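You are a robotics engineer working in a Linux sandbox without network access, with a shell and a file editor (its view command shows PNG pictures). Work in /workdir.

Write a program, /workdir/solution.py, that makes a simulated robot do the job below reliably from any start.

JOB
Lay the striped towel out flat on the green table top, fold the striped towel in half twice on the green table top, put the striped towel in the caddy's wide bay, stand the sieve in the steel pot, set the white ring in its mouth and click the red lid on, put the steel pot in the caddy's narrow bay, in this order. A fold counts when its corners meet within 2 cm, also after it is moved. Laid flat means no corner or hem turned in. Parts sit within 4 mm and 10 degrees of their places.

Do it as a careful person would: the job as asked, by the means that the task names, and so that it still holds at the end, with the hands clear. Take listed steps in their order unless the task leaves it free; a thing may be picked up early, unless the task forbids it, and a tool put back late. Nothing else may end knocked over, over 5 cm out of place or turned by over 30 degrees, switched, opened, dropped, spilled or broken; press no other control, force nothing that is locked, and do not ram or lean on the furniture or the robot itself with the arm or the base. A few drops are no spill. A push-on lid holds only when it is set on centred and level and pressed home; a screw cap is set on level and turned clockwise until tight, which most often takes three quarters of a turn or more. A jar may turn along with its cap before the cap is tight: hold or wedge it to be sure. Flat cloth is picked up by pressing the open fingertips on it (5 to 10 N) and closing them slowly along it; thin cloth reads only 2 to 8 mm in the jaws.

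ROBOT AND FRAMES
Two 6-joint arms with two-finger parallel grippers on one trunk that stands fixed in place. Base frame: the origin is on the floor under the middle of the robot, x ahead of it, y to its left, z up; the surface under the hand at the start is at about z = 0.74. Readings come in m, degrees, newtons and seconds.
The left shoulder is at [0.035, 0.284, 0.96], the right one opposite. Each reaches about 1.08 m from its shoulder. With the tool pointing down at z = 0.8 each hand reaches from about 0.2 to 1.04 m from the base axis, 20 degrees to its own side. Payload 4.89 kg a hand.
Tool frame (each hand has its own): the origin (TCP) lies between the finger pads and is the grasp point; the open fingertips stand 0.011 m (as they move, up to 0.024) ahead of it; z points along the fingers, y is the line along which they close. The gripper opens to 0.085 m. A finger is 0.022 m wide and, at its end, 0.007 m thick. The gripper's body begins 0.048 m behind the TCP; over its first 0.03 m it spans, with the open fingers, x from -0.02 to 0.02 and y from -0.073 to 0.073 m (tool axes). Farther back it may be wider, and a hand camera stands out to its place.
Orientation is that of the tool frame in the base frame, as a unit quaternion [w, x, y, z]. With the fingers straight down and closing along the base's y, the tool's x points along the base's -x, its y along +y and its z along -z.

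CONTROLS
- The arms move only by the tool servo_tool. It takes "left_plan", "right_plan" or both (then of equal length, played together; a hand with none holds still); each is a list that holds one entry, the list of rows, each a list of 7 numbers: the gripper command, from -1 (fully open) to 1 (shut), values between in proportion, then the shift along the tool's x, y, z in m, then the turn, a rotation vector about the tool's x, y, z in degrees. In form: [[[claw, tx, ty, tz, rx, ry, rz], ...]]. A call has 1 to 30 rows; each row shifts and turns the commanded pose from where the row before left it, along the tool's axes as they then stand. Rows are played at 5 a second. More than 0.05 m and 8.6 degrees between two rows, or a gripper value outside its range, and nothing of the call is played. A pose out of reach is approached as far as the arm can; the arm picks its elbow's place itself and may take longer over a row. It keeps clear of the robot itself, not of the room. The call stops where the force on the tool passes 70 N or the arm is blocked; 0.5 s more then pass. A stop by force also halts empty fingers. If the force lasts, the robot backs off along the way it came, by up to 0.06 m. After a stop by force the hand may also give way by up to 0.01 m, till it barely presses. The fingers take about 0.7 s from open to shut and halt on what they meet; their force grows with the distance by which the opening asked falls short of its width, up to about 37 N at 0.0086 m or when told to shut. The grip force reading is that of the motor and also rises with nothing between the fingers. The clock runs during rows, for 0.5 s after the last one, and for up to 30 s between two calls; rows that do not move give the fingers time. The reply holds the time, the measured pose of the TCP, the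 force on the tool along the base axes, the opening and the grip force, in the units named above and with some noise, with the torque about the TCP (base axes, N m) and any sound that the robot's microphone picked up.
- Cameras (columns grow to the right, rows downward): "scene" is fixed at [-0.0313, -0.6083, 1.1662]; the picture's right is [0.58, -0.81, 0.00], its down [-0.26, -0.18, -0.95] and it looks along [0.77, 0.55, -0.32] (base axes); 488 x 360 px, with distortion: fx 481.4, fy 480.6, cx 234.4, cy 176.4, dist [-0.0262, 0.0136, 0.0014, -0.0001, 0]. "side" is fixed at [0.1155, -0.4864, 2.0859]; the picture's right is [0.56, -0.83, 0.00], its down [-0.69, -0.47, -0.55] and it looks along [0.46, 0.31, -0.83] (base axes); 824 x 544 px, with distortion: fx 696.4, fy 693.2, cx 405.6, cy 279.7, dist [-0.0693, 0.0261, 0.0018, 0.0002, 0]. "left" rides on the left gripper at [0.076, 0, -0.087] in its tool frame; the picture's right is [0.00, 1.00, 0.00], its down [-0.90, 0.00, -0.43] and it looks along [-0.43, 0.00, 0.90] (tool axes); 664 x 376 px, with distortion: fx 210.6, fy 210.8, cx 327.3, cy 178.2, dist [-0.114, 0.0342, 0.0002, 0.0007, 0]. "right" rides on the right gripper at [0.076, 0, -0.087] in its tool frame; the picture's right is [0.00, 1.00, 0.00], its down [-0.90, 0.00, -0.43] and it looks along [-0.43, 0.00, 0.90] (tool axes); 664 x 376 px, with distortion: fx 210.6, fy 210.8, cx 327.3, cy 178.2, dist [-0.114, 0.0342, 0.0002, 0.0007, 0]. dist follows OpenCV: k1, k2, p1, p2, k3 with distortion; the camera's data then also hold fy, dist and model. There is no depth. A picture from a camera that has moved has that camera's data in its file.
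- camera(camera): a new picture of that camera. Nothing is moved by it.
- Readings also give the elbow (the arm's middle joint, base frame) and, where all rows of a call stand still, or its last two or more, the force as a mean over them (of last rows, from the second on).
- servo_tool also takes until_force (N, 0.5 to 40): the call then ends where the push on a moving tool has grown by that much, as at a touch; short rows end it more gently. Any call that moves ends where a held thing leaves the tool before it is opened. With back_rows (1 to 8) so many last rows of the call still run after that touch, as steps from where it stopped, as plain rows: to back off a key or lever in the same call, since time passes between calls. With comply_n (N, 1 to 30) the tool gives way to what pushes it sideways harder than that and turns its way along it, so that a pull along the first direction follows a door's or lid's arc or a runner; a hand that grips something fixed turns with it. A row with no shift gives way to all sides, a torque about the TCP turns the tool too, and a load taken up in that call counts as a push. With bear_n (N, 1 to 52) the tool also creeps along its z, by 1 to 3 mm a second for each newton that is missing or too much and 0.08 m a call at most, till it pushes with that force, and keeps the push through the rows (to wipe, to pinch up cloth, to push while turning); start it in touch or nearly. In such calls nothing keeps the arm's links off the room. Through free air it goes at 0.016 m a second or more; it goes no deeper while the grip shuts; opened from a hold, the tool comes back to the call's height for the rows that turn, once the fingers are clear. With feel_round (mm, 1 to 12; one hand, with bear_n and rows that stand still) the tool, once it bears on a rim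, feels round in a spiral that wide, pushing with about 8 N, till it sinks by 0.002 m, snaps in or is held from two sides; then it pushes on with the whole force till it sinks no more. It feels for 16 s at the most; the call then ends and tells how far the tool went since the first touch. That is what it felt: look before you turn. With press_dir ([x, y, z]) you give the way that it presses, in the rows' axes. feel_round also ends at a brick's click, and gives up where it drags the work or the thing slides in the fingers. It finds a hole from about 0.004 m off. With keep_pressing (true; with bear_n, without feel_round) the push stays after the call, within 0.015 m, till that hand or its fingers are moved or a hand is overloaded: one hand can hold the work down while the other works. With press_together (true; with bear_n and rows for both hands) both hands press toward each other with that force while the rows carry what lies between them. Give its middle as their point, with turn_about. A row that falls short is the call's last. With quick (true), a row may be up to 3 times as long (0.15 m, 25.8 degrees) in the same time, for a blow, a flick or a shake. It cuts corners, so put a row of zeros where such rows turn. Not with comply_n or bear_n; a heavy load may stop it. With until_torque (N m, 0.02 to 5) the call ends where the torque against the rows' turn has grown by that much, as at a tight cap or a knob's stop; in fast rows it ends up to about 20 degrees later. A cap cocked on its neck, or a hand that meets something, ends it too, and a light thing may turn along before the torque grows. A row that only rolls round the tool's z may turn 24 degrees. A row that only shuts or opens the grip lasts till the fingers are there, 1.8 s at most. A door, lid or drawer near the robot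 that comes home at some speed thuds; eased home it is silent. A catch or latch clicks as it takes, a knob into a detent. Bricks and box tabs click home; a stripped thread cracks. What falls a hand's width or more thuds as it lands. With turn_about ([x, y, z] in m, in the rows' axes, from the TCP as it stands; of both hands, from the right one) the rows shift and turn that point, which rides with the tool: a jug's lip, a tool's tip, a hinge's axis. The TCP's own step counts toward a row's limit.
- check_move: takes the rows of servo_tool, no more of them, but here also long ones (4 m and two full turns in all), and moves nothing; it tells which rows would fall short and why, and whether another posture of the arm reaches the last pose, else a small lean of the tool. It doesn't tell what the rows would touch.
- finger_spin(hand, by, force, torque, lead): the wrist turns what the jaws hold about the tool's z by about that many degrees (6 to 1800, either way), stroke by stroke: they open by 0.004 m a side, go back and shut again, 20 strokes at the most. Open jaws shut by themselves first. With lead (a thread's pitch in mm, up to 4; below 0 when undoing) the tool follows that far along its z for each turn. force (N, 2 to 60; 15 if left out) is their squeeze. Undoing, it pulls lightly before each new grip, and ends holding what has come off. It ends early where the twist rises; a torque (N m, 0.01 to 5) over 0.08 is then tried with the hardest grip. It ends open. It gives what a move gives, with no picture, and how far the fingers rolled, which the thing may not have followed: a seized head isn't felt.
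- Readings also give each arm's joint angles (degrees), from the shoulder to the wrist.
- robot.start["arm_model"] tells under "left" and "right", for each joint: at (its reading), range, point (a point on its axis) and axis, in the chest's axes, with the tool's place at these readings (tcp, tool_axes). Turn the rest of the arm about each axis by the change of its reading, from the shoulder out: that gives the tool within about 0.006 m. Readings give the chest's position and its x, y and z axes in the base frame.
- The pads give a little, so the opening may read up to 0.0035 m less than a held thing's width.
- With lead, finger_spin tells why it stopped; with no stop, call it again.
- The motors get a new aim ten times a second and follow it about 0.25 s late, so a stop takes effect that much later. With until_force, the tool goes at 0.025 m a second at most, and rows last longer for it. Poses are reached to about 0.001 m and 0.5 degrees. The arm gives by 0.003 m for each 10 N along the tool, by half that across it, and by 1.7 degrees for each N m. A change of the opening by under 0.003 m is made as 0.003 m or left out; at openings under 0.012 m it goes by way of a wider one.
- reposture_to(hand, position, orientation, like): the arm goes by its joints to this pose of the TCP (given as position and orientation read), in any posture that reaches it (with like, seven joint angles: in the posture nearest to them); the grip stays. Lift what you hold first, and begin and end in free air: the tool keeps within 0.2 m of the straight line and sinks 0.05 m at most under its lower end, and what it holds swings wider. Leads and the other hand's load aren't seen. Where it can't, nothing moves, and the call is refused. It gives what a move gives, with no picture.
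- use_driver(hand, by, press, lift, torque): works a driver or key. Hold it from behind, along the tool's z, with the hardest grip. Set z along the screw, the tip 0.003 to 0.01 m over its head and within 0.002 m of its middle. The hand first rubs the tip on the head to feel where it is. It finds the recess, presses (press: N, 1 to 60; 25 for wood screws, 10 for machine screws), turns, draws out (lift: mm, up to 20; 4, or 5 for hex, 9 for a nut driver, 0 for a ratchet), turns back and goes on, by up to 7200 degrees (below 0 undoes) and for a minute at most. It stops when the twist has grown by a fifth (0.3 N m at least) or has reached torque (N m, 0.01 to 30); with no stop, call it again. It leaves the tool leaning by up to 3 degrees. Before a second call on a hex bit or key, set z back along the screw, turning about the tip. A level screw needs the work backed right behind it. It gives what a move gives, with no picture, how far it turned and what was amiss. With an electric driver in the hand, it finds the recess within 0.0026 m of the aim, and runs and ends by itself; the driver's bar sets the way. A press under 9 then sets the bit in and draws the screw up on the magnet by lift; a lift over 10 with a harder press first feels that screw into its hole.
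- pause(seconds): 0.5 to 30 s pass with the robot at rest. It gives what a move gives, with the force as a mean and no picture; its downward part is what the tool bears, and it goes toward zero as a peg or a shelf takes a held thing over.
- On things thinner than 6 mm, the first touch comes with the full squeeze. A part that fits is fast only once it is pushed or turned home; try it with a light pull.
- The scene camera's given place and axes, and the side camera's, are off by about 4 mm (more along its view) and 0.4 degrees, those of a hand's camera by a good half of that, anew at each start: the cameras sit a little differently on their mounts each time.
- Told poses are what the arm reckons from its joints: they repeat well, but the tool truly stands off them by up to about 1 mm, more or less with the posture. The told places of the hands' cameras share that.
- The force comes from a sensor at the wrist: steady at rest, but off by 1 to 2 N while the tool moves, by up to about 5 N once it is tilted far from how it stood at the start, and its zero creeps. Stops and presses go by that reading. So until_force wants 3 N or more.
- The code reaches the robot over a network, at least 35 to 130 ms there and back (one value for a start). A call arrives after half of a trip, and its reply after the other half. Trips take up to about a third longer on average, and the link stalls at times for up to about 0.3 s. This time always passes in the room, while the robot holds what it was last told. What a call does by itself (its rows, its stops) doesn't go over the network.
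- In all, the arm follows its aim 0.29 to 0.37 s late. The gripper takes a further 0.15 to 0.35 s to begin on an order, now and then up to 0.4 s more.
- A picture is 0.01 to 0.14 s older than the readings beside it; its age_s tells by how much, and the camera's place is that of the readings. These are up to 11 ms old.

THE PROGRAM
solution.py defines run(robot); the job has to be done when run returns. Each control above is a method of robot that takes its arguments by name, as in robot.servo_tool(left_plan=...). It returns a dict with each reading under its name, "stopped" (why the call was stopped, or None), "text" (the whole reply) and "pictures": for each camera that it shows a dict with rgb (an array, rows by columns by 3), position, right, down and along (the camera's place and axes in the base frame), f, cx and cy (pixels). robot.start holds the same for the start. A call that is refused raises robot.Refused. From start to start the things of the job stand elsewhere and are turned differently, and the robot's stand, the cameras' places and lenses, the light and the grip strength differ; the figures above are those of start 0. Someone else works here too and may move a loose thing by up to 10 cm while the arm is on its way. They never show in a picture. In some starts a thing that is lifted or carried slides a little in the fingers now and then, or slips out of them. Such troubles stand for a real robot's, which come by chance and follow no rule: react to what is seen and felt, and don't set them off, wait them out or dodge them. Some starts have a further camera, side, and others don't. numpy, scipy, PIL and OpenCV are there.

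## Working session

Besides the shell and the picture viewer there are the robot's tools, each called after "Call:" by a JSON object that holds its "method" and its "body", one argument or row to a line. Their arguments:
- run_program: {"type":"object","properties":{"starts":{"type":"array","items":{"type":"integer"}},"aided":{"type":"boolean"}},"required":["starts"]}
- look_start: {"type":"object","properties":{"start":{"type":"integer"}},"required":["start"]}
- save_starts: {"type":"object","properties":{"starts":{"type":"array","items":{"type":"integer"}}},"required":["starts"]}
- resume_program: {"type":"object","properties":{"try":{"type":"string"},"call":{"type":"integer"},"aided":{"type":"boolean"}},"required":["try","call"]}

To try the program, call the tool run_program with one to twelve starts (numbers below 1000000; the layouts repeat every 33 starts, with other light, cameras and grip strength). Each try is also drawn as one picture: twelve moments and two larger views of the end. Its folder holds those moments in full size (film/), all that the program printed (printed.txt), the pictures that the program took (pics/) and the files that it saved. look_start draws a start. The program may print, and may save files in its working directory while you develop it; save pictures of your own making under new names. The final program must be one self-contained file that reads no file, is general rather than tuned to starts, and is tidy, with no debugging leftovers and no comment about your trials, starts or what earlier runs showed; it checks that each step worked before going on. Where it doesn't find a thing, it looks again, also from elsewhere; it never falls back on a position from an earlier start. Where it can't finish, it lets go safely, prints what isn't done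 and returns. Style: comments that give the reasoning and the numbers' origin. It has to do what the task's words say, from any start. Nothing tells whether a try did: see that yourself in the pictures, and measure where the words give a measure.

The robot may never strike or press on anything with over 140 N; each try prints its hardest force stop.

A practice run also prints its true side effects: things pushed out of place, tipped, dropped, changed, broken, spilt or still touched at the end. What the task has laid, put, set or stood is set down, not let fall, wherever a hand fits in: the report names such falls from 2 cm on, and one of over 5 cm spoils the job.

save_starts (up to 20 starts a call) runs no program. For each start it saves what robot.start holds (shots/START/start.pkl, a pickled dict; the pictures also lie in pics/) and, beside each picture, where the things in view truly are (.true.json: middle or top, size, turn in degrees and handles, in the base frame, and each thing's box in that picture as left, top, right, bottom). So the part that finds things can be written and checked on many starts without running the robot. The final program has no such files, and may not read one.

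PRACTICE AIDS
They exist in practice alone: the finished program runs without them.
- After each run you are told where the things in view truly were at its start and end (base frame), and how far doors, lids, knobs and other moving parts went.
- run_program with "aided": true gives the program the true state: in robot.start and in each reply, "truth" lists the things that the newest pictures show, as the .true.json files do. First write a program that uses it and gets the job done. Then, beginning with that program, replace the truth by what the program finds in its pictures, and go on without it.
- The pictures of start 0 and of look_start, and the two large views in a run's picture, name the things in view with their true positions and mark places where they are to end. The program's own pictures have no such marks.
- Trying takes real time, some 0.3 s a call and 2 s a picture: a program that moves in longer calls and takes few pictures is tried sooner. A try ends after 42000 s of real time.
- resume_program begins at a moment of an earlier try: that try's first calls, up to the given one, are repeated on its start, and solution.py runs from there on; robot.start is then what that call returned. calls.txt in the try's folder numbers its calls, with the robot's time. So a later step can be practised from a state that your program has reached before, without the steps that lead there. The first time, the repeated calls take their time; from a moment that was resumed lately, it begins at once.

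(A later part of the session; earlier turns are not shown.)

```bash
cd /workdir; cat src/d_towel.py
```

```text
# ----------------------------------------------------------------------------------------------
# Handling the towel
# ----------------------------------------------------------------------------------------------

INSET = 0.018       # from the corner along the hem, so that the 22 mm finger is wholly on the cloth
LAYER = 0.002       # the towel's thickness
PRESSED = 0.0007    # and what is left of that under a fingertip or in the jaws
OVERHANG = {1: 0.019, 2: 0.0205, 4: 0.0235}     # over the table's edge, by layers; 0.04 would hang straight down
GAP = 0.005         # between the table's edge and the fingertips that take the overhang
ABOVE = 0.012       # the fingertips' height over the cloth when they let a hem go
RIGHT_HANDS_REACH = 0.24    # the y up to which the right arm keeps 7 cm from the parked left one
AHEAD = np.array([1.0, 0.0])
PARKED = {"left": To((0.6, 0.42, 1.02), DOWN, OPEN), "right": To((0.62, -0.25, 1.02), DOWN, OPEN)}


def tip_pose(xy, height, axes, opening=0.0):
    """The pose at which the fingertips' middle is over xy, and their lowest edge `height` over the table."""
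    below = 0.011 * abs(axes[2, 0]) + (opening / 2 + 0.007) * abs(axes[2, 1])
    return at(xy, TABLE_Z + height + below) - tip_length(opening) * axes[:, 2], axes


def table_lean(hand, places, yaw):
    """The least lean about the closing line that brings the fingertips to the places, or None. A lean
    that lowers the hand's camera is kept to 22 degrees, which leaves it 7 cm up, clear of the caddy."""
    for lean in sorted(range(-44, 23, 2), key=abs):
        if all(reaches(hand, *tip_pose(xy, 0.01, hand_axes(yaw, lean))) for xy in places):
            return lean
    return None


def low_pose(hand, xy, height, yaw, opening=0.0):
    """Fingertips level, `height` over xy, and as upright as the reach allows."""
    p, axes = tip_pose(xy, height, hand_axes(yaw, table_lean(hand, [xy], yaw) or 0))
    return tip_pose(xy, height, within_reach(hand, p, axes), opening)


def hem_pose(hand, xy, height, lean, pointing, side):
    """For holding a hem by its faces: the fingers lean toward `pointing` (at 90 degrees they are level)
    and close in that same upright plane. `side` puts the camera on the right (1) or on the left (-1).
    A lean back toward the robot is given up as far as the reach demands."""
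    while True:
        axes = hand_axes(bearing(pointing) + 90 * side, lean, bearing(pointing))
        p = at(xy, TABLE_Z + height) - tip_length(0) * axes[:, 2]
        if lean >= 30 or reaches(hand, p, axes):
            return p, within_reach(hand, p, axes)
        lean += 1


class Hold:
    """Where a hand takes a near hem by its faces: `inset` in from the right (side 1) or left (-1) corner."""

    def __init__(self, hand, side, inset):
        self.hand, self.side, self.inset = hand, side, inset


class Pinch:
    """A place to pinch cloth. The inner finger comes down at `anchor` and stays there, so that the
    rest of the towel isn't pulled; the other comes down further along `outward` and sweeps in."""

    def __init__(self, hand, anchor, outward, opening, slack=45):
        self.hand, self.anchor, self.opening = hand, np.asarray(anchor, float), opening
        self.level = 0.0        # of what the cloth lies on, over the table
        # Of the two yaws that close along `outward`, first the one with the camera away from the other hand.
        ahead = radial(hand, anchor) + (20 if hand == "right" else -20)
        square = ahead + wrap(bearing(outward) - 90 - ahead, 180)
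        away = square + wrap(radial(hand, anchor) - square, 180)
        # Where reach is short, the closing line is turned so that the lean is away from the shoulder.
        yaws = [square + np.sign(away - square) * min(given, abs(away - square)) for given in range(0, slack + 1, 5)]
        for self.yaw in [y for yaw in yaws for y in (yaw, yaw - 180 * np.sign(yaw - ahead)) if abs(y - ahead) < 160]:
            side = heading(self.yaw + 90)
            self.outward = side if side @ outward > 0 else -side
            self.lean = table_lean(hand, [self.anchor, self.anchor + self.outward * opening / 2], self.yaw)
            if self.lean is not None:
                break

    def possible(self):
        return self.lean is not None

    def ready(self):
        """The pose with the open fingertips just over the cloth."""
        axes = hand_axes(self.yaw, self.lean)
        return tip_pose(self.anchor + self.outward * self.opening / 2, self.level + 0.005, axes, self.opening)


def hem_pinch(hand, place, outward, bite):
    """A pinch that takes `bite` of the hem at `place`; the outer finger starts just off the cloth."""
    return Pinch(hand, place - bite * outward, outward, bite + 0.006)


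def hem_pinches(ends, bite=0.034):
    """Pinches for both hands at the left and the right end of a long hem."""
    left, right = ends
    along = unit(left.xy - right.xy)
    outward = -across(along) * np.sign(across(along) @ (left.short + right.short))
    return [hem_pinch(h, c.xy - s * along * (INSET if c.score else INSET + 0.005), outward, bite)
            for h, c, s in zip(HANDS, ends, (1, -1))]


def corner_pinch(hand, corner):
    """A pinch that straddles a corner 2.2 cm in from its tip, where it is as wide as the jaws."""
    centre, side = corner.xy + 0.022 * corner.inward, across(corner.inward)
    side = side * np.sign(side @ heading(radial(hand, centre)))
    pinch = Pinch(hand, centre, side, 0.044, slack=90)
    pinch.anchor = centre - pinch.outward * pinch.opening / 2
    return pinch


LONG_HEM = [Hold("left", -1, INSET), Hold("right", 1, INSET)]


def facing(hand, yaw, direction, wanted):
    """The yaw that turns a direction in the held cloth as wanted, as far as the wrist comfortably goes."""
    ahead = 20 if hand == "right" else -10
    return ahead + np.clip(wrap(yaw + bearing(wanted) - bearing(direction) - ahead), -125, 125)


class TowelJob:
    def __init__(self, arms, find_caddy):
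        self.arms, self.find_caddy = arms, find_caddy
        self.front = self.right = self.left = None      # the free part of the table
        self.middle = None                              # where the towel is laid out
        self.mount_errors = {}

    def travel(self, ways):
        """Moves empty hands; those that are low first rise over the tallest thing on the table."""
        clear = TABLE_Z + 0.13
        now = {h: self.arms.aim[h][0] for h in ways}
        if any(p[2] < clear - 0.01 for p in now.values()):
            ways = {h: [To(at(now[h], max(now[h][2], clear)))] + way for h, way in ways.items()}
        return self.arms.move(ways, quick=True)

    def park(self, *hands):
        away = [h for h in hands if dist(self.arms.aim[h][0], PARKED[h].p) > 0.01 or self.arms.opening[h] < OPEN]
        if away:
            self.travel({h: [PARKED[h]] for h in away})

    # ---- looking

    def view(self, near, hand="left", height=1.05, park=True, layers=1):
        """A map from above. It is clear of the fingers from 0.19 behind `near` to 0.18 ahead of it."""
        ways = {h: [PARKED[h]] for h in HANDS if h != hand and park}
        self.travel({hand: [To(*view_pose(hand, near, height), OPEN), To()], **ways})
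        return Map(self.arms.picture(hand), TABLE_Z + layers * LAYER)

    def close_up(self, hand):
        """A picture with the camera's place corrected. The hand's first one has to show its empty jaws shut."""
        picture = self.arms.picture(hand)
        if hand not in self.mount_errors:
            self.mount_errors[hand] = mount_error(picture, *self.arms.pose(hand))
            log('mount', hand, self.mount_errors[hand])  #DBG
        return {**picture, "position": picture["position"] + self.mount_errors[hand] @ [picture["right"], picture["down"]]}

    def look(self, near, height=1.05, layers=1, right_up_to=0.0):
        """The towel as seen from above, from higher up or elsewhere if it isn't wholly in view.
        The right hand looks up to the given y, the left one beyond it."""
        lookouts = [(0.8, 0.25), (0.85, -0.15), (0.9, 0.1)]
        for attempt in range(5):
            hand = "right" if near[1] < right_up_to else "left"
            towel = Towel(self.view(near, hand, height + 0.03 * attempt, layers=layers))
            dbg_towel(towel)  #DBG
            if towel.found and (towel.whole or attempt >= 3):
                return towel
            if towel.found:
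                near = (towel.rim.min(0) + towel.rim.max(0)) / 2
                near[0] = min(near[0] - 0.02 * attempt, 0.92)
            elif lookouts:
                near = lookouts.pop(0)
        raise Trouble("the towel wasn't found on the table")

    def survey(self):
        """Finds the towel, the table's front edge and the free stretch between the other things."""
        seen = [Towel(Map(self.arms.robot.start["pictures"][h])) for h in HANDS]
        near = max((t for t in seen if t.found), key=lambda t: t.area, default=None)
        near = np.array([0.85, 0.2]) if near is None else near.centre
        towel = self.look(np.array([min(near[0] - 0.06, 0.86), near[1]]))
        things = towel.view.xy[sum(blobs(towel.obstacles, 0.0004 / towel.view.cell ** 2), np.zeros_like(towel.mask))]
        self.front = self.view((0.78, towel.centre[1]), height=1.0, layers=0).front_edge(towel.centre[1])
        ys = things[(things[:, 0] > self.front + 0.02) & (things[:, 0] < self.front + 0.4), 1]
        self.right = max(ys[ys < towel.centre[1]], default=towel.centre[1] - 0.3)
        self.left = min(ys[ys > towel.centre[1]], default=towel.centre[1] + 0.3)
        # The right hand is the one short of reach, so the towel goes only 6 cm clear of that side.
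        self.middle = np.array([self.front + 0.035 + TOWEL_SHORT / 2, self.right + 0.065 + TOWEL_LONG / 2])
        log('survey', self.front, self.right, self.left, self.middle)  #DBG
        return towel

    # ---- taking hold and letting go

    def hover(self, *pinches):
        ways = {}
        for pinch in pinches:
            p, axes = pinch.ready()
            ways[pinch.hand] = [To(p - 0.05 * axes[:, 2] + 0.015 * UP, axes, pinch.opening), To()]
        return self.travel(ways)

    def pinch(self, *pinches):
        """From hovering, presses the open fingertips on the cloth and closes them along it. True if
        every hand then holds cloth; if not, all have let go."""
        arms, down, shut = self.arms, {}, {}
        for pinch in pinches:
            p, axes = pinch.ready()
            down[pinch.hand] = [To(p + 0.012 * UP, axes, rows=2), To(p)]
            p = p - 0.004 * UP
            sweep = pinch.opening / 2 * at(pinch.outward, 0)
            # The gripper follows about a row later than the arm, so it is sent off a row earlier.
            shut[pinch.hand] = [To(p), To(), To(opening=0.8 * pinch.opening), To(p - 0.8 * sweep, opening=0, rows=4),
                                To(p - sweep), To(rows=2)]
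        hands = list(down)
        if arms.move(down):
            arms.move(shut, bear_n=7)
            if any(arms.width(h) > 0.012 for h in hands):
                arms.pause()
            if self.holding(*hands):
                return True
        arms.move({h: [To(arms.aim[h][0] + 0.012 * UP), To(opening=0.04), To(),
                       To(arms.aim[h][0] + 0.06 * UP, rows=2)] for h in hands})
        return False

    def holding(self, *hands):
        """Cloth reads 2 to 8 mm in the jaws (a small loop less), empty jaws 0."""
        return all(0.0005 < self.arms.width(h) < 0.02 and self.arms.opening[h] == 0 for h in hands)

    def let_go(self, outward, length):
        """Opens a little and draws the jaws outward, so that the inner finger lays the held end over."""
        ways = {}
        for hand, direction in outward.items():
            p = self.arms.aim[hand][0] + length * at(direction, 0)
            ways[hand] = [To(opening=0.022), To(), To(p, rows=4), To(p + 0.05 * UP, rows=2)]
        self.arms.move(ways)

    # ---- spreading

    def yaw(self, hand):
        return tilt_and_yaw(hand, *self.arms.aim[hand])[1]

    def trail(self, hand, yaw):
        """Lifts the towel till it hangs free from one hand, then lowers it toward the left, so that
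        its lowest corners trail behind. True if the hand still holds it."""
        arms, x, y = self.arms, self.front + 0.14, self.right + 0.11
        length = 0.42 if hand == "left" else max(0, RIGHT_HANDS_REACH - y)
        top = np.hypot(TOWEL_LONG, TOWEL_SHORT) + 0.04
        now = arms.aim[hand][0]
        way = [To(at(now, max(now[2], TABLE_Z + 0.2)))]
        for part, height in ((0, top), (0.24, top - 0.08), (0.57, top - 0.2), (1, top - 0.36)):
            way.append(To(*carry_pose(hand, (x, y + part * length, TABLE_Z + height), yaw), rows=4))
        arms.move({hand: way})
        return self.holding(hand)

    def put_down(self, trailing=False):
        """With one hand or none left on the towel, it is laid along the table and let go."""
        arms = self.arms
        held = [h for h in HANDS if self.holding(h)]
        held = held[:1]
        self.travel({h: [To(opening=0.04), PARKED[h]] for h in HANDS if h not in held})
        for hand in held:
            if trailing or self.trail(hand, np.clip(self.yaw(hand), -90, 90)):
                xy = np.array([self.front + 0.14, np.clip(arms.aim[hand][0][1], self.right + 0.1, self.left - 0.1)])
                arms.move({hand: [To(*low_pose(hand, xy, 0.04, self.yaw(hand)), rows=4)]})
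                self.let_go({hand: AHEAD}, 0.0)

    def hang_and_trail(self, corner):
        """Lifts the towel by one corner and trails it. The right hand takes a corner of the trailing
        end, the one on the same long hem if it shows, and both lay the towel out."""
        arms = self.arms
        first = corner_pinch("left", corner)
        if not (self.hover(first) and self.pinch(first)):
            return
        yaw = facing("left", first.yaw, corner.inward, (0, -1))
        if not self.trail("left", yaw):
            return self.put_down()
        end = Towel(self.view((self.front + 0.17, self.right + 0.19), "right", 1.0, park=False))
        dbg_towel(end)  #DBG
        if not end.found:
            return self.put_down(trailing=True)
        held = arms.aim["left"][0][:2]
        tip = end.tip(end.rim[end.rim[:, 1].argmin()])
        corners = [c for c in end.corners() if c.score > 0.4 and c.xy[1] < tip.xy[1] + 0.14]
        on_hem = [c for c in corners if c.xy[1] > tip.xy[1] + 0.035 and unit(held - c.xy) @ c.long > 0.8]
        choice = on_hem + [c for c in corners if c.xy[1] < tip.xy[1] + 0.035] + [tip]
        # The hands keep 22 cm apart, and both fingers have to come down on the table.
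        pinches = [corner_pinch("right", c) for c in choice if c.xy[1] < held[1] - 0.22 and c.xy[0] > self.front + 0.01]
        second = next((p for p in pinches if p.possible()), None)
        log('trail', [(c.xy.round(3).tolist(), round(float(c.score), 2)) for c in choice], 'on_hem', len(on_hem), second and (second.yaw, second.lean))  #DBG
< truncated lines 283-449 >
...P) * inward for goal in goals]
        log('edge', fronts, [p.round(4).tolist() for p in places], bearing(inward))  #DBG
        if self.scoop(holds, places, inward, layers):
            return places
        # Pushed, cloth buckles, so it is pulled back on to the table by its far end.
        far = (dist(depth, 0) - 0.09) * inward
        paths = {h: [(path[-1][0] + far + k * inward, path[-1][1]) for k in (0, 0.045)] for h, path in paths.items()}
        self.over({h: path[0] for h, path in paths.items()}, layers)
        self.slide(paths, layers)
        return []

    def scoop(self, holds, places, inward, layers):
        """An overhanging hem droops by up to 45 degrees and doesn't slide on the pads. So the lower
        finger goes in under it, lifts it level, and stays there while the other comes down on it."""
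        arms, wide = self.arms, 0.055 + 0.005 * layers
        near, under, shut, away = {}, {}, {}, {}
        for k, place in zip(holds, places):
            lean = next(a for a in range(90, 0, -2) if wrist_pitch(k.hand, *hem_pose(k.hand, place - 0.03 * inward, 0, a, inward, k.side)) < 268)
            lean = min(lean, VAR.get('lean', 90)) if layers == 4 else lean  #DBG

            def lower_finger(back, height, opening, rows, asked=None):
                p, axes = hem_pose(k.hand, place - back * inward, height, lean, inward, k.side)
                p = p + opening / 2 * axes[:, 1] * np.sign(axes[2, 1]) + (tip_length(0) - tip_length(opening)) * axes[:, 2]
                return To(p, axes, opening if asked is None else asked, rows)

            high = To(*hem_pose(k.hand, place - 0.04 * inward, 0.08, 35, inward, k.side), wide)
            # The top is 25 mm thick; any lower, the fingertip could hook under it.
            near[k.hand] = [high, lower_finger(0.028, -0.023, wide, 2), To()]
            under[k.hand] = [lower_finger(-0.002, -0.023, wide, 3), To(), lower_finger(0, 0.001, wide, 4)]
            # The gripper follows some two rows later than the arm, so it is sent off as much earlier.
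            shut[k.hand] = [To(opening=2 / 3 * wide, rows=2), lower_finger(0, 0.001, wide / 3, 4, 0), lower_finger(0, layers * LAYER / 2, 0, 2), To()]
            away[k.hand] = [To(opening=wide), To(at(place - 0.06 * inward, TABLE_Z + 0.01), rows=3), high]
            log('   lean', k.hand, lean)  #DBG
        arms.move(near, quick=True)
        if arms.move(under):
            dbg_pics(arms, list(under))  #DBG
            arms.move(shut)
            dbg_pics(arms, list(under))  #DBG
            # A hem that has rolled up in the jaws reads 9 mm or more; too little means a layer is missing.
            if any(arms.width(h) > 0.0075 for h in shut):
                arms.pause()
            if self.holding(*shut) and all(0.0004 + layers * PRESSED < arms.width(h) < 0.0065 + 0.0005 * layers for h in shut):
                return True
        arms.move(away)
        return False

    @staticmethod
    def lift(hold, place, inward, height, ahead=0.0):
        """The way up from the edge. The fingers keep in line with the cloth, which hangs as a chain does."""
        return [To(*hem_pose(hold.hand, place + ahead * h / height * inward, h, lean, inward, hold.side), rows=3)
                for h, lean in ((0.03, 48), (0.075, 28), (height, 12))]

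    def set_down(self, hands, way):
        """Opens and draws the jaws off a hem that is held just over its place. The lower finger lays it over."""
        arms, way = self.arms, 0.028 * unit(way)
        arms.move({h: [To(opening=0.02), To(), To(arms.aim[h][0] + way, rows=4), To(arms.aim[h][0] + way + 0.05 * UP, rows=2)]
                   for h in hands})

    # ---- folding

    def fold_over(self, towel, holds, layers, beyond):
        """Folds the near end of the towel onto its far end, and `beyond` past it."""
        arms, level = self.arms, TABLE_Z + layers * LAYER
        near_right, near_left, far_left, far_right = towel.frame()
        depth = (far_left + far_right - near_left - near_right) / 2
        inward, half = unit(depth), dist(depth, 0) / 2
        places = self.take_at_edge(holds, [near_right if k.side > 0 else near_left for k in holds], depth, layers)
        if not places:
            return
        inward = AHEAD if len(holds) > 1 else inward
        along, hands = across(inward), [k.hand for k in holds]
        bite = OVERHANG[layers] - GAP
        free = half - bite

        def station(k, xy, height, lean, rows):
            return To(*hem_pose(k.hand, xy, 2 * layers * LAYER + height, lean, inward, k.side), rows=rows)

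        ways = {}
        for k, p in zip(holds, places):
            # Lifting the hem by half the length draws the far end in, so the crease comes 3 cm from the edge.
            crease = p + (0.03 + GAP) * inward
            ways[k.hand] = self.lift(k, p, inward, 1.08 * half) + [
                station(k, crease + 0.25 * free * inward, 0.93 * free, -5, 3),
                station(k, crease + 0.55 * free * inward, 0.68 * free, -20, 3),
                station(k, crease + (free - 0.04) * inward, 0.055, -30, 3), To()]
        if not (arms.move(ways) and self.holding(*hands)):
            return self.put_down()
        # The lower corners are in view now, and each hand goes by its own.
        ways, corners = {}, []
        for k, p in zip(holds, places):
            guess = p + (0.03 + GAP + half) * inward - k.side * k.inset * along
            corner = corner_near(self.close_up(k.hand), guess, inward - k.side * along, level, self.front)
            corners.append(guess if corner is None else corner)
            # The sag of the overhang draws its corners in by 3 mm before the jaws close. The curve that
            # the cloth hangs in puts the hem 2 mm further; the right hand, less leant, leaves it 2 mm short.
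            short = 0.002 if k.hand == "right" else -0.002
            end = corners[-1] + k.side * (k.inset - 0.003) * along + (beyond + short - bite) * inward
            ways[k.hand] = [station(k, end - 0.01 * inward, ABOVE + 0.02, -30, 3), station(k, end, ABOVE, -30, 3), To()]
            log('release', k.hand, end, np.degrees(np.arcsin(ways[k.hand][1].axes[0, 2])))  #DBG
        arms.move(ways)
        dbg_pics(arms, hands)  #DBG
        self.set_down(hands, at(inward, 0))
        dbg_pics(arms, hands)  #DBG
        if layers == 1:
            self.stroke(holds, corners)

    def stroke(self, holds, corners):
        """Passes the fingertips outward over the corners of the first fold, just clear of flat cloth.
        A corner that has stayed curled up would be turned in by the second fold."""
        ways = {}
        for k, corner in zip(holds, corners):
            outward = unit([1, -k.side])
            ways[k.hand] = [To(*low_pose(k.hand, corner - back * outward, 2 * LAYER + height, 90 * k.side), 0, rows)
                            for back, height, rows in ((0.06, 0.04, 3), (0.06, 0.008, 2), (0.04, 0.002, 2), (0.008, 0.001, 3), (0.008, 0.05, 2))]
        self.arms.move(ways)

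    def fold(self, towel, holds, layers, beyond=0.0):
        """Gives the towel after a fold, which is tried again as long as it leaves the towel as it was."""
        for _ in range(3):
            self.fold_over(towel, holds, layers, beyond)
            towel = self.look(np.array([self.front + 0.135, towel.centre[1]]), 1.02 if layers == 1 else 0.98, 2 * layers)
            if not (self.laid_out(towel) if layers == 1 else self.end_on(towel)):
                break
        return towel

    @staticmethod
    def end_on(towel):
        """Whether the towel is folded once and points at the table's edge."""
        near_right, _, _, far_right = towel.frame()
        return towel.shaped(2) and far_right[0] - near_right[0] > 0.92 * TOWEL_LONG

    def turn_strip(self, towel):
        """Turns the once folded towel under both hands, so that its right end comes to the table's edge."""
        near_right, near_left, far_left, far_right = towel.frame()
        length = (near_left + far_left - near_right - far_right) / 2
        start, span = (near_right + far_right) / 2 + 0.045 * unit(length), dist(length, 0) - 0.08
        # The left arm has to pass the right wrist. In the arm model that leaves 6 cm at least if the
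        # strip ends at this y, 8 degrees askew, and each hand presses 2.2 cm to its own side.
        y, askew, aside = np.clip(0.17, self.right + 0.1, self.left - 0.15), 8, 0.022
        paths = {"left": [], "right": []}
        for part in np.linspace(0, 1, 6):
            angle = bearing(length) + part * (askew - bearing(length))
            along = heading(angle)
            # The end's near corner slides along just behind the edge.
            x = self.front + 0.01 + along @ [0.045, TOWEL_SHORT / 4]
            xy = start + [min(1, 2 * part), part] * (np.array([x, y]) - start)
            paths["right"].append((xy - aside * across(along), angle))
            paths["left"].append((xy + span * along + aside * across(along), angle))
        self.over({h: path[0] for h, path in paths.items()}, 2, 0.05)
        self.slide(paths, 2)
        return self.look(np.array([self.front + 0.22, y + 0.02]), 1.13, 2)

    # ---- putting away

    def turn_packet(self, towel):
        """Turns the folded towel under the left hand's open fingertips until its hems face the table's
        edge. Carried by its crease, its layers would fan out and come down up to 15 mm apart."""
        for _ in range(3):
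            if not towel.shaped(4) or self.hems_on(towel):
                break
            by = wrap(180 - bearing(towel.open_end()))
            goal = np.array([self.front + 0.035 + TOWEL_LONG / 4, np.clip(0.15, self.right + 0.16, self.left - 0.16)])
            # The wrist turns as far to the one side of straight ahead as to the other.
            yaws = np.linspace(-by / 2, by / 2, 2 + int(abs(by)) // 50)
            path = [(towel.centre, yaws[0])] + [(goal, yaw) for yaw in yaws[1:]]
            self.over({"left": path[0]}, 4, 0.07)
            self.slide({"left": path}, 4)
            towel = self.look(goal, 0.98, 4)
            log('TURNED2', by)  #DBG
        return towel

    @staticmethod
    def hems_on(towel):
        """Whether the towel is folded twice and lies with its hems square to the table's edge."""
        return towel.shaped(4) and towel.open_end() @ AHEAD < -0.993 and towel.centre[1] < RIGHT_HANDS_REACH

    def carry_to(self, towel, caddy):
        """Lays the folded towel in the wide bay, crease first. False if it wasn't lifted."""
        arms = self.arms
        near_right, near_left, far_left, far_right = towel.frame()
        depth = (far_left + far_right - near_left - near_right) / 2
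        inward, length, width = unit(depth), dist(depth, 0), dist(near_left + far_left, near_right + far_right) / 2
        # As near to the four corners, which are on the left, as it can be held and still hang straight.
        aside = 0.012
        hold = Hold("right", -1, width / 2 - aside)
        hold.side = VAR.get('side', -1)  #DBG
        near_left = near_left if hold.side < 0 else near_right  #DBG
        places = self.take_at_edge([hold], [near_left], depth, 4)
        if not places:
            return False
        along = across(caddy.narrow_side)
        along = along * np.sign(along[0])
        hang = length - OVERHANG[4] + GAP
        side = hold.side * (-1 if VAR.get('flip') else 1)  #DBG
        floor = VAR.get('floor', CADDY_FLOOR)  #DBG
        # The fingertips end 47 mm from the near wall, which leaves the leaning finger 1 cm clear of it.
        end = caddy.wide_bay - (WIDE_BAY_SIZE[0] / 2 - 0.047) * along - side * aside * across(along)

        def station(ahead, height, lean, rows):
            return To(*hem_pose("right", end + ahead * along, floor + height, lean, along, side), rows=rows)

        # The crease is carried 9 cm high, over the tallest of the parts.
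        way = self.lift(hold, places[0], inward, hang + 0.02, ahead=0.1)
        way.append(To(*hem_pose("right", places[0] + 0.14 * inward, hang + 0.09, 5, inward, 1), rows=3))
        way += [station(0.23, hang + 0.085, 5, 14), To(rows=2)]
        if arms.move({"right": way}) and self.holding("right"):
            dbg_pics(arms, ["right"])  #DBG
            # It comes down behind the far wall and is drawn in over it along the curve of a dragged
            # chain. With any slack, the lowest layer would bulge out backward and stay so.
            arms.move({"right": [station(0.23, hang + 0.005, 5, 4), station(0.185, 0.17, 10, 4), station(0.117, 0.13, 15, 4), station(0.06, 0.09, 25, 4),
                                 station(0.015, 0.048, 30, 4), station(0, 3 * LAYER + ABOVE, 30, 3), To()]})
            dbg_pics(arms, ["right"])  #DBG
            # The way back is upward, as the bay's wall is close behind.
            self.set_down(["right"], at(-along, 1))
            dbg_pics(arms, ["right"])  #DBG
        else:
            self.put_down()
        return True

    def stow(self, towel):
        """Gives the towel as it lies after it has been put in the wide bay, and whether it is neatly inside."""
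        for _ in range(3):
            towel = self.turn_packet(towel)
            if not self.hems_on(towel):
                return towel, False
            self.park("left")
            if self.carry_to(towel, self.find_caddy()):
                break
            towel = self.look(towel.centre, 0.98, 4)
        caddy = self.find_caddy()
        towel = Towel(Map(caddy.picture, TABLE_Z + CADDY_FLOOR + 4 * LAYER))
        dbg_towel(towel)  #DBG
        if towel.found and caddy.holds(towel.rim):
            return towel, towel.shaped(4)
        return self.look(self.middle), False

    # ---- the whole

    def do(self):
        """Whenever a check fails, the towel is shaken out and begun again."""
        towel = self.survey()
        for attempt in range(5):
            towel = self.spread(self.start_afresh(towel) if attempt else towel)
            log('FLAT')  #DBG
            towel = self.fold(towel, LONG_HEM, 1)
            log('FOLD1')  #DBG
            if not towel.shaped(2):
                continue
            towel = self.turn_strip(towel)
            log('TURNED')  #DBG
            if not self.end_on(towel):
                continue
            # One hand holds the end near its middle. Laying the folded towel in the bay bends it, which
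            # takes its upper half back by 10 mm; half of that is given in advance.
            towel = self.fold(towel, [Hold("left", 1, 0.06)], 2, beyond=0.002)
            log('FOLD2')  #DBG
            if not towel.shaped(4):
                continue
            if 'trials' in VAR: return dbg_trials(self, towel)  #DBG
            towel, neat = self.stow(towel)
            log('STOWED', neat)  #DBG
            neat = neat and not (attempt == 0 and VAR.get('redo'))  #DBG
            if neat:
                return
        raise Trouble("the towel's corners don't meet")
```

```bash
cd /workdir; sed -n 280,452p src/d_towel.py
```

```text
        pinches = [corner_pinch("right", c) for c in choice if c.xy[1] < held[1] - 0.22 and c.xy[0] > self.front + 0.01]
        second = next((p for p in pinches if p.possible()), None)
        log('trail', [(c.xy.round(3).tolist(), round(float(c.score), 2)) for c in choice], 'on_hem', len(on_hem), second and (second.yaw, second.lean))  #DBG
        if not (second and self.hover(second) and self.pinch(second) and self.holding("left")):
            return self.put_down(trailing=True)
        self.lay({"left": yaw, "right": second.yaw}, min(dist(arms.aim["left"][0], arms.aim["right"][0]) - 0.03, 0.42))

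    def lay(self, yaws, span, bite=0.034, stretch=True):
        """Lifts the towel clear with both hands, pulls it taut between them, lets it hang in front of
        the table and draws it back on over the edge, which combs out what has curled in."""
        arms, end = self.arms, self.middle[0] + TOWEL_SHORT / 2 - bite - 0.45 * ABOVE

        def both(x, height, rows=1):
            places = {h: np.array([x, self.middle[1] + s * span / 2]) for h, s in zip(HANDS, (1, -1))}
            return {h: To(*low_pose(h, places[h], height, yaws[h]), rows=rows) for h in HANDS}

        def play(*stations, **options):
            return arms.move({h: [s[h] for s in stations] for h in HANDS}, **options)

        rise = {h: To(arms.aim[h][0] + max(0, TABLE_Z + 0.12 - arms.aim[h][0][2]) * UP) for h in HANDS}
        if not (play(rise, both(self.front + 0.1, 0.3, 5)) and self.holding(*HANDS)):
            return self.put_down()
        if stretch:
            span = 0.45
            play(both(self.front + 0.1, 0.3), until_force=3)
            # A hem gives about 4 mm for each newton; all but a little of that is handed back.
            pull = (arms.force("right")[1] - arms.force("left")[1]) / 2
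            tips = [arms.aim[h][0] + tip_length(0) * arms.aim[h][1][:, 2] for h in HANDS]
            span = tips[0][1] - tips[1][1] - 0.004 * max(0, pull - 0.7)
            log('span', span, pull)  #DBG
        if not self.holding(*HANDS):
            return self.put_down()
        # Held closer together than a long hem's ends, it would hang too deep to come back on in full.
        out = [both(self.front - 0.07, 0.26), both(self.front - 0.06, 0.1, 4)] if span > 0.32 else [both(self.front + 0.05, 0.42)]
        back = [both(end - 0.11, 0.09, 7), both(end - 0.04, 0.04, 3), both(end, ABOVE, 3)]
        if not (play(*out, *back) and self.holding(*HANDS)):
            return self.put_down()
        self.let_go({h: AHEAD for h in HANDS}, bite + 0.45 * ABOVE)

    def lay_by_hem(self, ends):
        """Takes the two ends of a long hem and lays the towel out from it."""
        left, right = ends
        # Two clean corners a full hem apart need no stretching.
        clean = min(c.score for c in ends) > 0.45 and dist(left.xy, right.xy) > TOWEL_LONG - 0.005
        inward = unit(left.short + right.short)
        if clean and inward[0] > 0.95 and self.in_lane(left.xy, right.xy):
            log('hem', 'faces', [(c.xy.round(3).tolist(), round(float(c.score), 2)) for c in ends])  #DBG
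            places = self.take_at_edge(LONG_HEM, [left.xy, right.xy], TOWEL_SHORT * inward, 1)
            if places:
                self.arms.move({k.hand: self.lift(k, p, AHEAD, 0.2) for k, p in zip(LONG_HEM, places)})
                self.lay({"left": -90, "right": 90}, dist(*places), OVERHANG[1] - GAP, stretch=False)
            if places is not None:
                return
        pinches = hem_pinches(ends)
        log('hem', clean, [(c.xy.round(3).tolist(), round(float(c.score), 2)) for c in ends], [(round(p.yaw), p.lean) for p in pinches])  #DBG
        if all(p.possible() for p in pinches) and self.hover(*pinches) and self.pinch(*pinches):
            swing = 90 - bearing(left.xy - right.xy)
            self.lay({p.hand: p.yaw + swing for p in pinches}, dist(pinches[0].anchor, pinches[1].anchor), stretch=not clean)

    def in_lane(self, left, right):
        """Whether hands at these two places keep clear of the other things on the table."""
        return self.right + 0.015 < right[1] and left[1] < self.left - 0.015

    def fetch(self, towel):
        """Brings the towel back from the caddy or from among the parts. It is pinched where it is
        widest, at a height that is found by touch, and lifted straight up until it hangs free."""
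        arms = self.arms
        depth = cv2.distanceTransform(towel.mask.astype(np.uint8), cv2.DIST_L2, 3)
        widest = towel.view.xy[depth > 0.9 * depth.max()]
        centre = widest[np.linalg.norm(widest - towel.centre, axis=1).argmin()]
        side = across(heading(radial("right", centre)))
        pinch = Pinch("right", centre - 0.022 * side, side, 0.044)
        if not pinch.possible():
            raise Trouble("the towel lies out of reach")
        pinch.level = 0.03
        self.park("left")
        self.hover(pinch)
        p = pinch.ready()[0]
        arms.move({"right": [To(p + 0.04 * UP), To(p - 0.04 * UP)]}, until_force=3)
        pinch.level += arms.pose("right")[0][2] - p[2] + 0.005
        log('fetch', centre, pinch.level)  #DBG
        if self.pinch(pinch):
            arms.move({"right": [To(*carry_pose("right", at(arms.aim["right"][0], TABLE_Z + 0.48), pinch.yaw))]})
            self.put_down()

    def start_afresh(self, towel):
        """Hangs the towel by a corner and lays it down again; gives it as it then lies."""
        corners = [c for c in towel.corners() + towel.tips()
                   if c.xy[0] > self.front + 0.02 and c.xy[1] > self.right and corner_pinch("left", c).possible()]
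        if corners:
            log('hang', corners[0].xy, corners[0].score)  #DBG
            self.hang_and_trail(corners[0])
        else:
            self.fetch(towel)
        return self.look(self.middle)

    def laid_out(self, towel):
        """Whether the towel is flat, with a long hem to the table's edge and clear of the other things."""
        near_right, near_left = towel.frame()[:2]
        return towel.shaped(1) and near_left[1] - near_right[1] > 0.95 * TOWEL_LONG and self.in_lane(near_left, near_right)

    def spread(self, towel):
        """Lays the towel out from a long hem until it is flat. Where none shows, or where that has
        stopped helping, it is hung by a corner and laid out afresh."""
        patience = 4
        for _ in range(30):
            if self.laid_out(towel):
                return towel
            before = towel.area
            hems = [e for e in towel.long_hems(towel.corners()) if all(p.possible() for p in hem_pinches(e))]
            if hems and patience > 0:
                self.lay_by_hem(hems[0])
                towel = self.look(self.middle)
                patience -= 1 if towel.area > min(before + 0.008, 0.88 * TOWEL_LONG * TOWEL_SHORT) else 2
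            else:
                towel, patience = self.start_afresh(towel), 4
        raise Trouble("the towel doesn't lie flat")

    # ---- taking a hem by its faces. A pinch leaves a crease that stands up by 2 cm; this leaves none.

    def over(self, starts, layers, opening=0.0):
        """Brings the fingertips 5 cm over {hand: (xy, yaw)}."""
        return self.travel({h: [To(*low_pose(h, xy, layers * LAYER + 0.05, yaw, opening), opening), To()]
                            for h, (xy, yaw) in starts.items()})

    def slide(self, paths, layers):
        """Presses the fingertips on the cloth and slides it along {hand: [(xy, yaw), ...]}. The pads
        grip it better than the layers grip each other, and those better than the table."""
        arms = self.arms

        def station(hand, place, height, rows):
            return To(*low_pose(hand, place[0], layers * PRESSED + height, place[1], arms.opening[hand]), rows=rows)

        # bear_n creeps slowly, so the rows themselves go as deep as the arm gives under its 5 N.
        arms.move({h: [station(h, path[0], 0.02, 2), station(h, path[0], 0.005, 2)] for h, path in paths.items()})
        arms.move({h: [station(h, path[0], -0.001, 1), To(rows=2)] + [station(h, p, -0.001, 3) for p in path[1:]] + [To()]
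                   for h, path in paths.items()}, bear_n=5)
        arms.move({h: [To(arms.aim[h][0] + 0.015 * UP), To(arms.aim[h][0] + 0.06 * UP)] for h in paths})

    def take_at_edge(self, holds, corners, depth, layers):
        """Draws the near hem a little over the table's edge and takes it by its faces; `depth` leads
        from that hem to the far one. Gives the fingertips' places; [] if a grip was bad, None if a
        corner wasn't where it had been seen."""
        inward, along = unit(depth), across(unit(depth))
        yaws = [bearing(inward) + 90 * k.side for k in holds]
        # A single hand pulls on the middle of the folded towel's width, so as not to turn it.
        presses = [0.045 * inward + k.side * (0.025 if len(holds) > 1 else TOWEL_SHORT / 4) * along for k in holds]
        self.over({k.hand: (c + p, yaw) for k, c, p, yaw in zip(holds, corners, presses, yaws)}, layers)
        pictures = [self.close_up(k.hand) for k in holds]
        seen = [corner_near(picture, c, -inward - k.side * along, TABLE_Z + layers * LAYER, self.front)
                for picture, k, c in zip(pictures, holds, corners)]
        if any(s is None or dist(s, c) > 0.02 for s, c in zip(seen, corners)):
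            return None
        # Each hand goes by the edge as its own camera sees it.
        fronts = [edge_near(picture, self.front, s[1] - 0.03 * k.side) for picture, k, s in zip(pictures, holds, seen)]
        self.front = float(np.mean(fronts))
        grips = [s + k.side * k.inset * along for k, s in zip(holds, seen)]
        if len(holds) > 1:
            swing, y = -bearing(inward), (grips[0][1] + grips[1][1]) / 2
            goals = [np.array([x - OVERHANG[layers], y - k.side * dist(*grips) / 2]) for k, x in zip(holds, fronts)]
        else:
            # Askew, one side of the finger comes nearer to the edge than its middle.
            x = fronts[0] - OVERHANG[layers] - 0.011 * abs(inward[1])
            swing, goals = 0, [grips[0] + (x - grips[0][0]) / inward[0] * inward]
        spin = turn(UP, swing)[:2, :2]
        paths = {k.hand: [(s + p, yaw), (goal + spin @ (s + p - grip), yaw + swing)]
                 for k, s, p, yaw, grip, goal in zip(holds, seen, presses, yaws, grips, goals)}
        self.slide(paths, layers)
        inward = spin @ inward
        places = [goal + (OVERHANG[layers] - GAP) * inward for goal in goals]
        log('edge', fronts, [p.round(4).tolist() for p in places], bearing(inward))  #DBG
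        if self.scoop(holds, places, inward, layers):
            return places
```

```bash
cd /workdir; cat src/z_debug.py src/y_main.py; cat dev/build.py; cat dev/offs2.py
```

```text
def draw_towel(t, corners=(), label='', marks=(), box=(0.58,1.14,-0.14,0.58), k=1.0):
    v=t.view; im=v.rgb[:,:,::-1].copy(); im[~v.seen]//=3
    im=cv2.resize(im,None,fx=k,fy=k,interpolation=cv2.INTER_CUBIC)
    P=lambda xy:(int(round(((xy[1]-v.origin[1])/v.cell+.5)*k-.5)),int(round(((xy[0]-v.origin[0])/v.cell+.5)*k-.5)))
    if t.found:
        cv2.polylines(im,[np.array([P(p) for p in t.rim])],True,(255,0,255),1)
        for c in corners:
            cv2.line(im,P(c.xy),P(c.xy+0.03*c.short),(0,0,255),1); cv2.line(im,P(c.xy),P(c.xy+0.05*c.long),(0,255,255),1)
            cv2.putText(im,f'{c.score:.2f}',P(c.xy-0.02*c.inward-[0,0.02]),0,0.35,(0,0,0),1)
    for m in marks: cv2.circle(im,P(m),3,(0,0,255),1)
    a=P((box[0],box[2])); b=P((box[1],box[3])); im=im[max(a[1],0):b[1],max(a[0],0):b[0]].copy()
    cv2.putText(im,label,(3,12),0,0.4,(0,0,0),3); cv2.putText(im,label,(3,12),0,0.4,(0,255,255),1)
    return im


import time as _time, os as _os, json as _json
np.set_printoptions(precision=4, suppress=True, linewidth=200)
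_DBG = {'n': 0, 't': 0.0, 'k': 0, 'quiet': False}
RESUME = False
VAR = {}
def log(*a):
    if _DBG['quiet']: return
    with open('log.txt', 'a') as f:
        print(*[np.round(x, 4).tolist() if isinstance(x, (np.ndarray, np.floating, float)) else x for x in a], file=f)
def dbg_call(arms, what, hands):
    r = arms.reply; _DBG['n'] += 1
    extra = [l for l in r['text'].split('\n') if not l.startswith(('left_', 'right_', 'chest', 'time_s')) and 'joints allow' not in l]
    log(f"[{_DBG['n']}] t={r['time_s']} +{r['time_s']-_DBG['t']:.1f} {what}", *[f"| {h[0]} {r[h+'_position']} e={np.round(1000*(arms.pose(h)[0]-arms.aim[h][0]),1).tolist()} F={np.round(arms.force(h),1).tolist()} w={r[h+'_gripper_width']}" for h in hands], *(['!!', r['stopped']] if r['stopped'] else []), *extra)
    _DBG['t'] = r['time_s']
    if r['time_s'] > VAR.get('limit', 1e9): VAR['limit'] = 1e9; raise Trouble('dev time limit')
def dbg_picture(camera, r):
    _DBG['n'] += 1; log(f"[{_DBG['n']}] cam {camera}")
    _DBG['truth'] = {x['name']: x for x in r.get('truth', [])}
    for x in r.get('truth', []):
        if 'towel' in x['name'] and not _DBG.get('notowel'):
            c = np.array(x['own_corners']); d = lambda i, j: round(1000*dist(c[i], c[j]))
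            log('   TRUE', c, 'open', x['lies_open'], 'top', x['top_z'], 'd01,23,03,12,02,13', [d(0,1), d(2,3), d(0,3), d(1,2), d(0,2), d(1,3)])
def dbg_truth(arms):
    if 'truth' in arms.robot.start: arms.picture('scene')
def dbg_towel(t, name=''):
    _DBG['k'] += 1
    tr = _DBG.get('truth', {}).get('striped towel')
    cv2.imwrite(f"v{_DBG['n']:03d}.png", draw_towel(t, t.corners() if t.found else (), f"{_DBG['n']} {t.area/0.108:.2f}" if t.found else '', marks=tr['own_corners'] if tr else (), k=1.5))
_PN = {'sieve': 'brass sieve', 'ring': 'splash ring', 'lid': 'washer lid', 'pot': 'steel pot'}
def dbg_part(part, xy):
    t = _DBG.get('truth', {}).get(_PN[part.name])
    if t: log('   PART', part.name, 'err mm', np.round(1000*(xy - t['centre'][:2]), 1))
def dbg_parts(arms):
    if 'truth' not in arms.robot.start: return
    arms.picture('right')
    for k, n in _PN.items():
        t = _DBG['truth'].get(n)
        if t: log('   TRUE', k, t['centre'], t['tilt'], t['foot_top_z'])
def dbg_pics(arms, cams):
    for c in cams:
        try: arms.picture(c)
        except Exception as e: log('nocam', c)
def dbg_corner(view, cloth, guess, corner, bare):
    tr = _DBG.get('truth', {}).get('striped towel')
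    im = view.rgb[:, :, ::-1].copy(); k = 2
    im = cv2.resize(im, None, fx=k, fy=k, interpolation=cv2.INTER_CUBIC)
    P = lambda xy: (int(round(((xy[1]-view.origin[1])/view.cell+.5)*k-.5)), int(round(((xy[0]-view.origin[0])/view.cell+.5)*k-.5)))
    cv2.polylines(im, [np.array([P(p) for p in view.place(outline(cloth))])], True, (255, 0, 255), 1)
    cv2.circle(im, P(corner), 5, (0, 255, 255), 1)
    err = ''
    if tr:
        for c in tr['own_corners']: cv2.circle(im, P(c), 3, (0, 0, 255), 1)
        err = np.round(1000*min((corner - c[:2] for c in tr['own_corners']), key=np.linalg.norm))
    log('   corner', corner, 'vs guess', np.round(1000*(corner-guess)), 'vs true', err, 'bare', bare)
    cv2.imwrite(f"c{_DBG['n']:03d}.png", im)
def variant():
    import fcntl
    try:
        with open('/tmp/ctr','r+') as f:
            fcntl.flock(f,fcntl.LOCK_EX); v=int(f.read()); f.seek(0); f.write(str(v+1))
        out=_json.load(open('/tmp/var.json')); out=out[v%len(out)]
    except Exception: out={}
    log(out); return out
def dbg_trials(job, towel):
    Towel.shaped = lambda s, n: abs(s.area / (0.113 / n) - 1) < 0.25
    class Table: narrow_side = np.array([0, -1.]); wide_bay = np.array([job.front + 0.13, 0.15])
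    for i, (flip, lean) in enumerate(VAR['trials']):
        last = i == len(VAR['trials']) - 1
        for _ in range(2):
            towel = job.turn_packet(towel)
            if not job.hems_on(towel): raise Trouble('not hems on')
            c = np.array(_DBG['truth']['striped towel']['own_corners'])
            VAR.update(flip=flip, lean=lean, floor=CADDY_FLOOR if last else 0, side=-1 if c[:, 1].mean() > towel.centre[1] else 1)
            log('TRIAL', flip, lean, int(last))
            job.park('left')
            ok = job.carry_to(towel, job.find_caddy() if last else Table)
            if ok and last: job.find_caddy(); break
            towel = job.look(Table.wide_bay, 0.98, 4, right_up_to=1)
            if ok: break
            log('MISSED')
        log('STOWED', ok)
    raise Trouble('trials over')
# ----------------------------------------------------------------------------------------------
# The job
# ----------------------------------------------------------------------------------------------

def run(robot):
    VAR.update(variant())  #DBG
    arms = Arms(robot)
    pot = PotJob(arms)
    towel = TowelJob(arms, pot.find_caddy)
    steps = [("folding the towel and putting it in the wide bay", towel.do, towel.put_down),
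             ("putting the pot together", pot.assemble, pot.let_go),
             ("putting the pot in the narrow bay", pot.stow, pot.let_go)]
    for done, (_, step, let_go) in enumerate(steps):
        try:
            step()
        except (Trouble, robot.Refused) as trouble:
            print(f"Stopped, as {trouble}. Not done:", "; ".join(name for name, *_ in steps[done:]))
            log('TROUBLE', trouble)  #DBG
            let_go()
            break
    else:
        print("The job is done.")
        log('DONE')  #DBG
    towel.park(*HANDS)
import sys,re
final='final' in sys.argv
main=[a for a in sys.argv[1:] if a.endswith('.py')] or ['src/y_main.py']
import glob
parts=sorted(f for f in glob.glob('/workdir/src/[0a-x]_*.py'))+main+([] if final else ['/workdir/src/z_debug.py'])
s=''
for f in parts:
    t=open(f).read()
    if final: t=''.join(l for l in t.splitlines(True) if not l.rstrip().endswith('#DBG'))
    s+=t.rstrip('\n')+'\n\n\n'
s=s.rstrip('\n')+'\n'
compile(s,'solution.py','exec'); open('/workdir/solution.py','w').write(s); print(len(s.splitlines()),'lines')
# offs2.py RUN.. : per attempt, corner offsets (mm) in the towel's own axes. Layers bottom->top: far-left, near-left, near-right, far-right
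import sys,glob,re,numpy as np,ast
np.set_printoptions(linewidth=200,suppress=True)
r=lambda v:np.round(1000*np.asarray(v)).astype(int).tolist()
def attempts(d):
    last=None; out=[]; shape=None; n=None; var={}
    for l in open(d+'/log.txt'):
        if l.startswith('{'): var=ast.literal_eval(l)
        m=re.match(r'\s+TRUE (\[\[.*?\]\])',l)
        if m: last=np.array(ast.literal_eval(m[1]))
        m=re.match(r'\[(\d+)\] cam',l)
        if m: n=int(m[1])
        w=l.split()[0] if l.split() else ''
        if w=='FLAT': out.append([])
        if w in('FLAT','FOLD1','TURNED','FOLD2','TURNED2','STOWED'): out[-1].append([w,last,l,n,None]); shape=None
        if w=='shape?' and out and out[-1]:
            e=out[-1][-1]
            if e[3]==n and e[4] is None: e[4]=l.strip()[7:]
            shape=(n,l.strip()[7:])
        if w in('FLAT','STOWED','FOLD1','FOLD2') and out[-1][-1][4] is None and prev_shape and prev_shape[0]==n: out[-1][-1][4]=prev_shape[1]
        if w=='shape?': prev_shape=(n,l.strip()[7:])
        elif 'prev_shape' not in dir(): prev_shape=None
    return var,out
def order_of(f):
    o=np.argsort(f[:,0]); near=sorted(o[:2],key=lambda i:f[i,1]); far=sorted(o[2:],key=lambda i:f[i,1])
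    return [far[1],near[1],near[0],far[0]]
if __name__=='__main__':
  for run in sys.argv[1].split(','):
    for d in sorted(glob.glob(f'runs/{run}_start*'),key=lambda d:int(d.split('start')[-1])):
        s=d.split('start')[-1]
        if sys.argv[2:] and s not in sys.argv[2:]: continue
        var,atts=attempts(d)
        for k,st in enumerate(atts):
            if st[0][1] is None: continue
            o=order_of(st[0][1]); print(f'{s}.{k}',{a:b for a,b in var.items() if a not in('limit','redo')} or '')
            for w,c,l,n,shape in st:
                c=c[o]; sh=(shape or '').replace('0.','.')
                if w=='FLAT': print(f'   FLAT[{n}] z',r(c[:,2]-0.74),'sides',r([np.linalg.norm(c[i]-c[(i+1)%4]) for i in range(4)]),sh)
                elif w=='FOLD1': print(f'   F1[{n}] L',r(c[1]-c[0]),'R',r(c[2]-c[3]),'zb',r(c[[0,3],2]-0.74),sh)
                elif w!='TURNED':
                    # u = towards the open end
                    sg=np.array([1,1,1]) if w=='FOLD2' else np.array([-1,-1,1])
                    print(f'   {w}[{n}]',[r((x-c[0])*sg) for x in c[1:]],'z0',r(c[0,2]-0.74),'max',r(np.linalg.norm(c[:,None]-c,axis=-1).max()),l.split()[1] if w=='STOWED' else '',sh if w!='TURNED2' else '')
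```

```bash
cd /workdir; cat > /tmp/var.json <<'E'
[{"limit":650,"trials":[[0,60],[1,90],[0,90]]},{"limit":650,"trials":[[0,90],[1,60],[1,90]]},{"limit":650,"trials":[[0,60],[1,90],[1,60]]},{"limit":650,"trials":[[0,90],[1,60],[0,60]]}]
E
echo 0 > /tmp/ctr; python3 dev/build.py; cp src/d_towel.py dev/d_towel_026.py
```

```text
1866 lines
```

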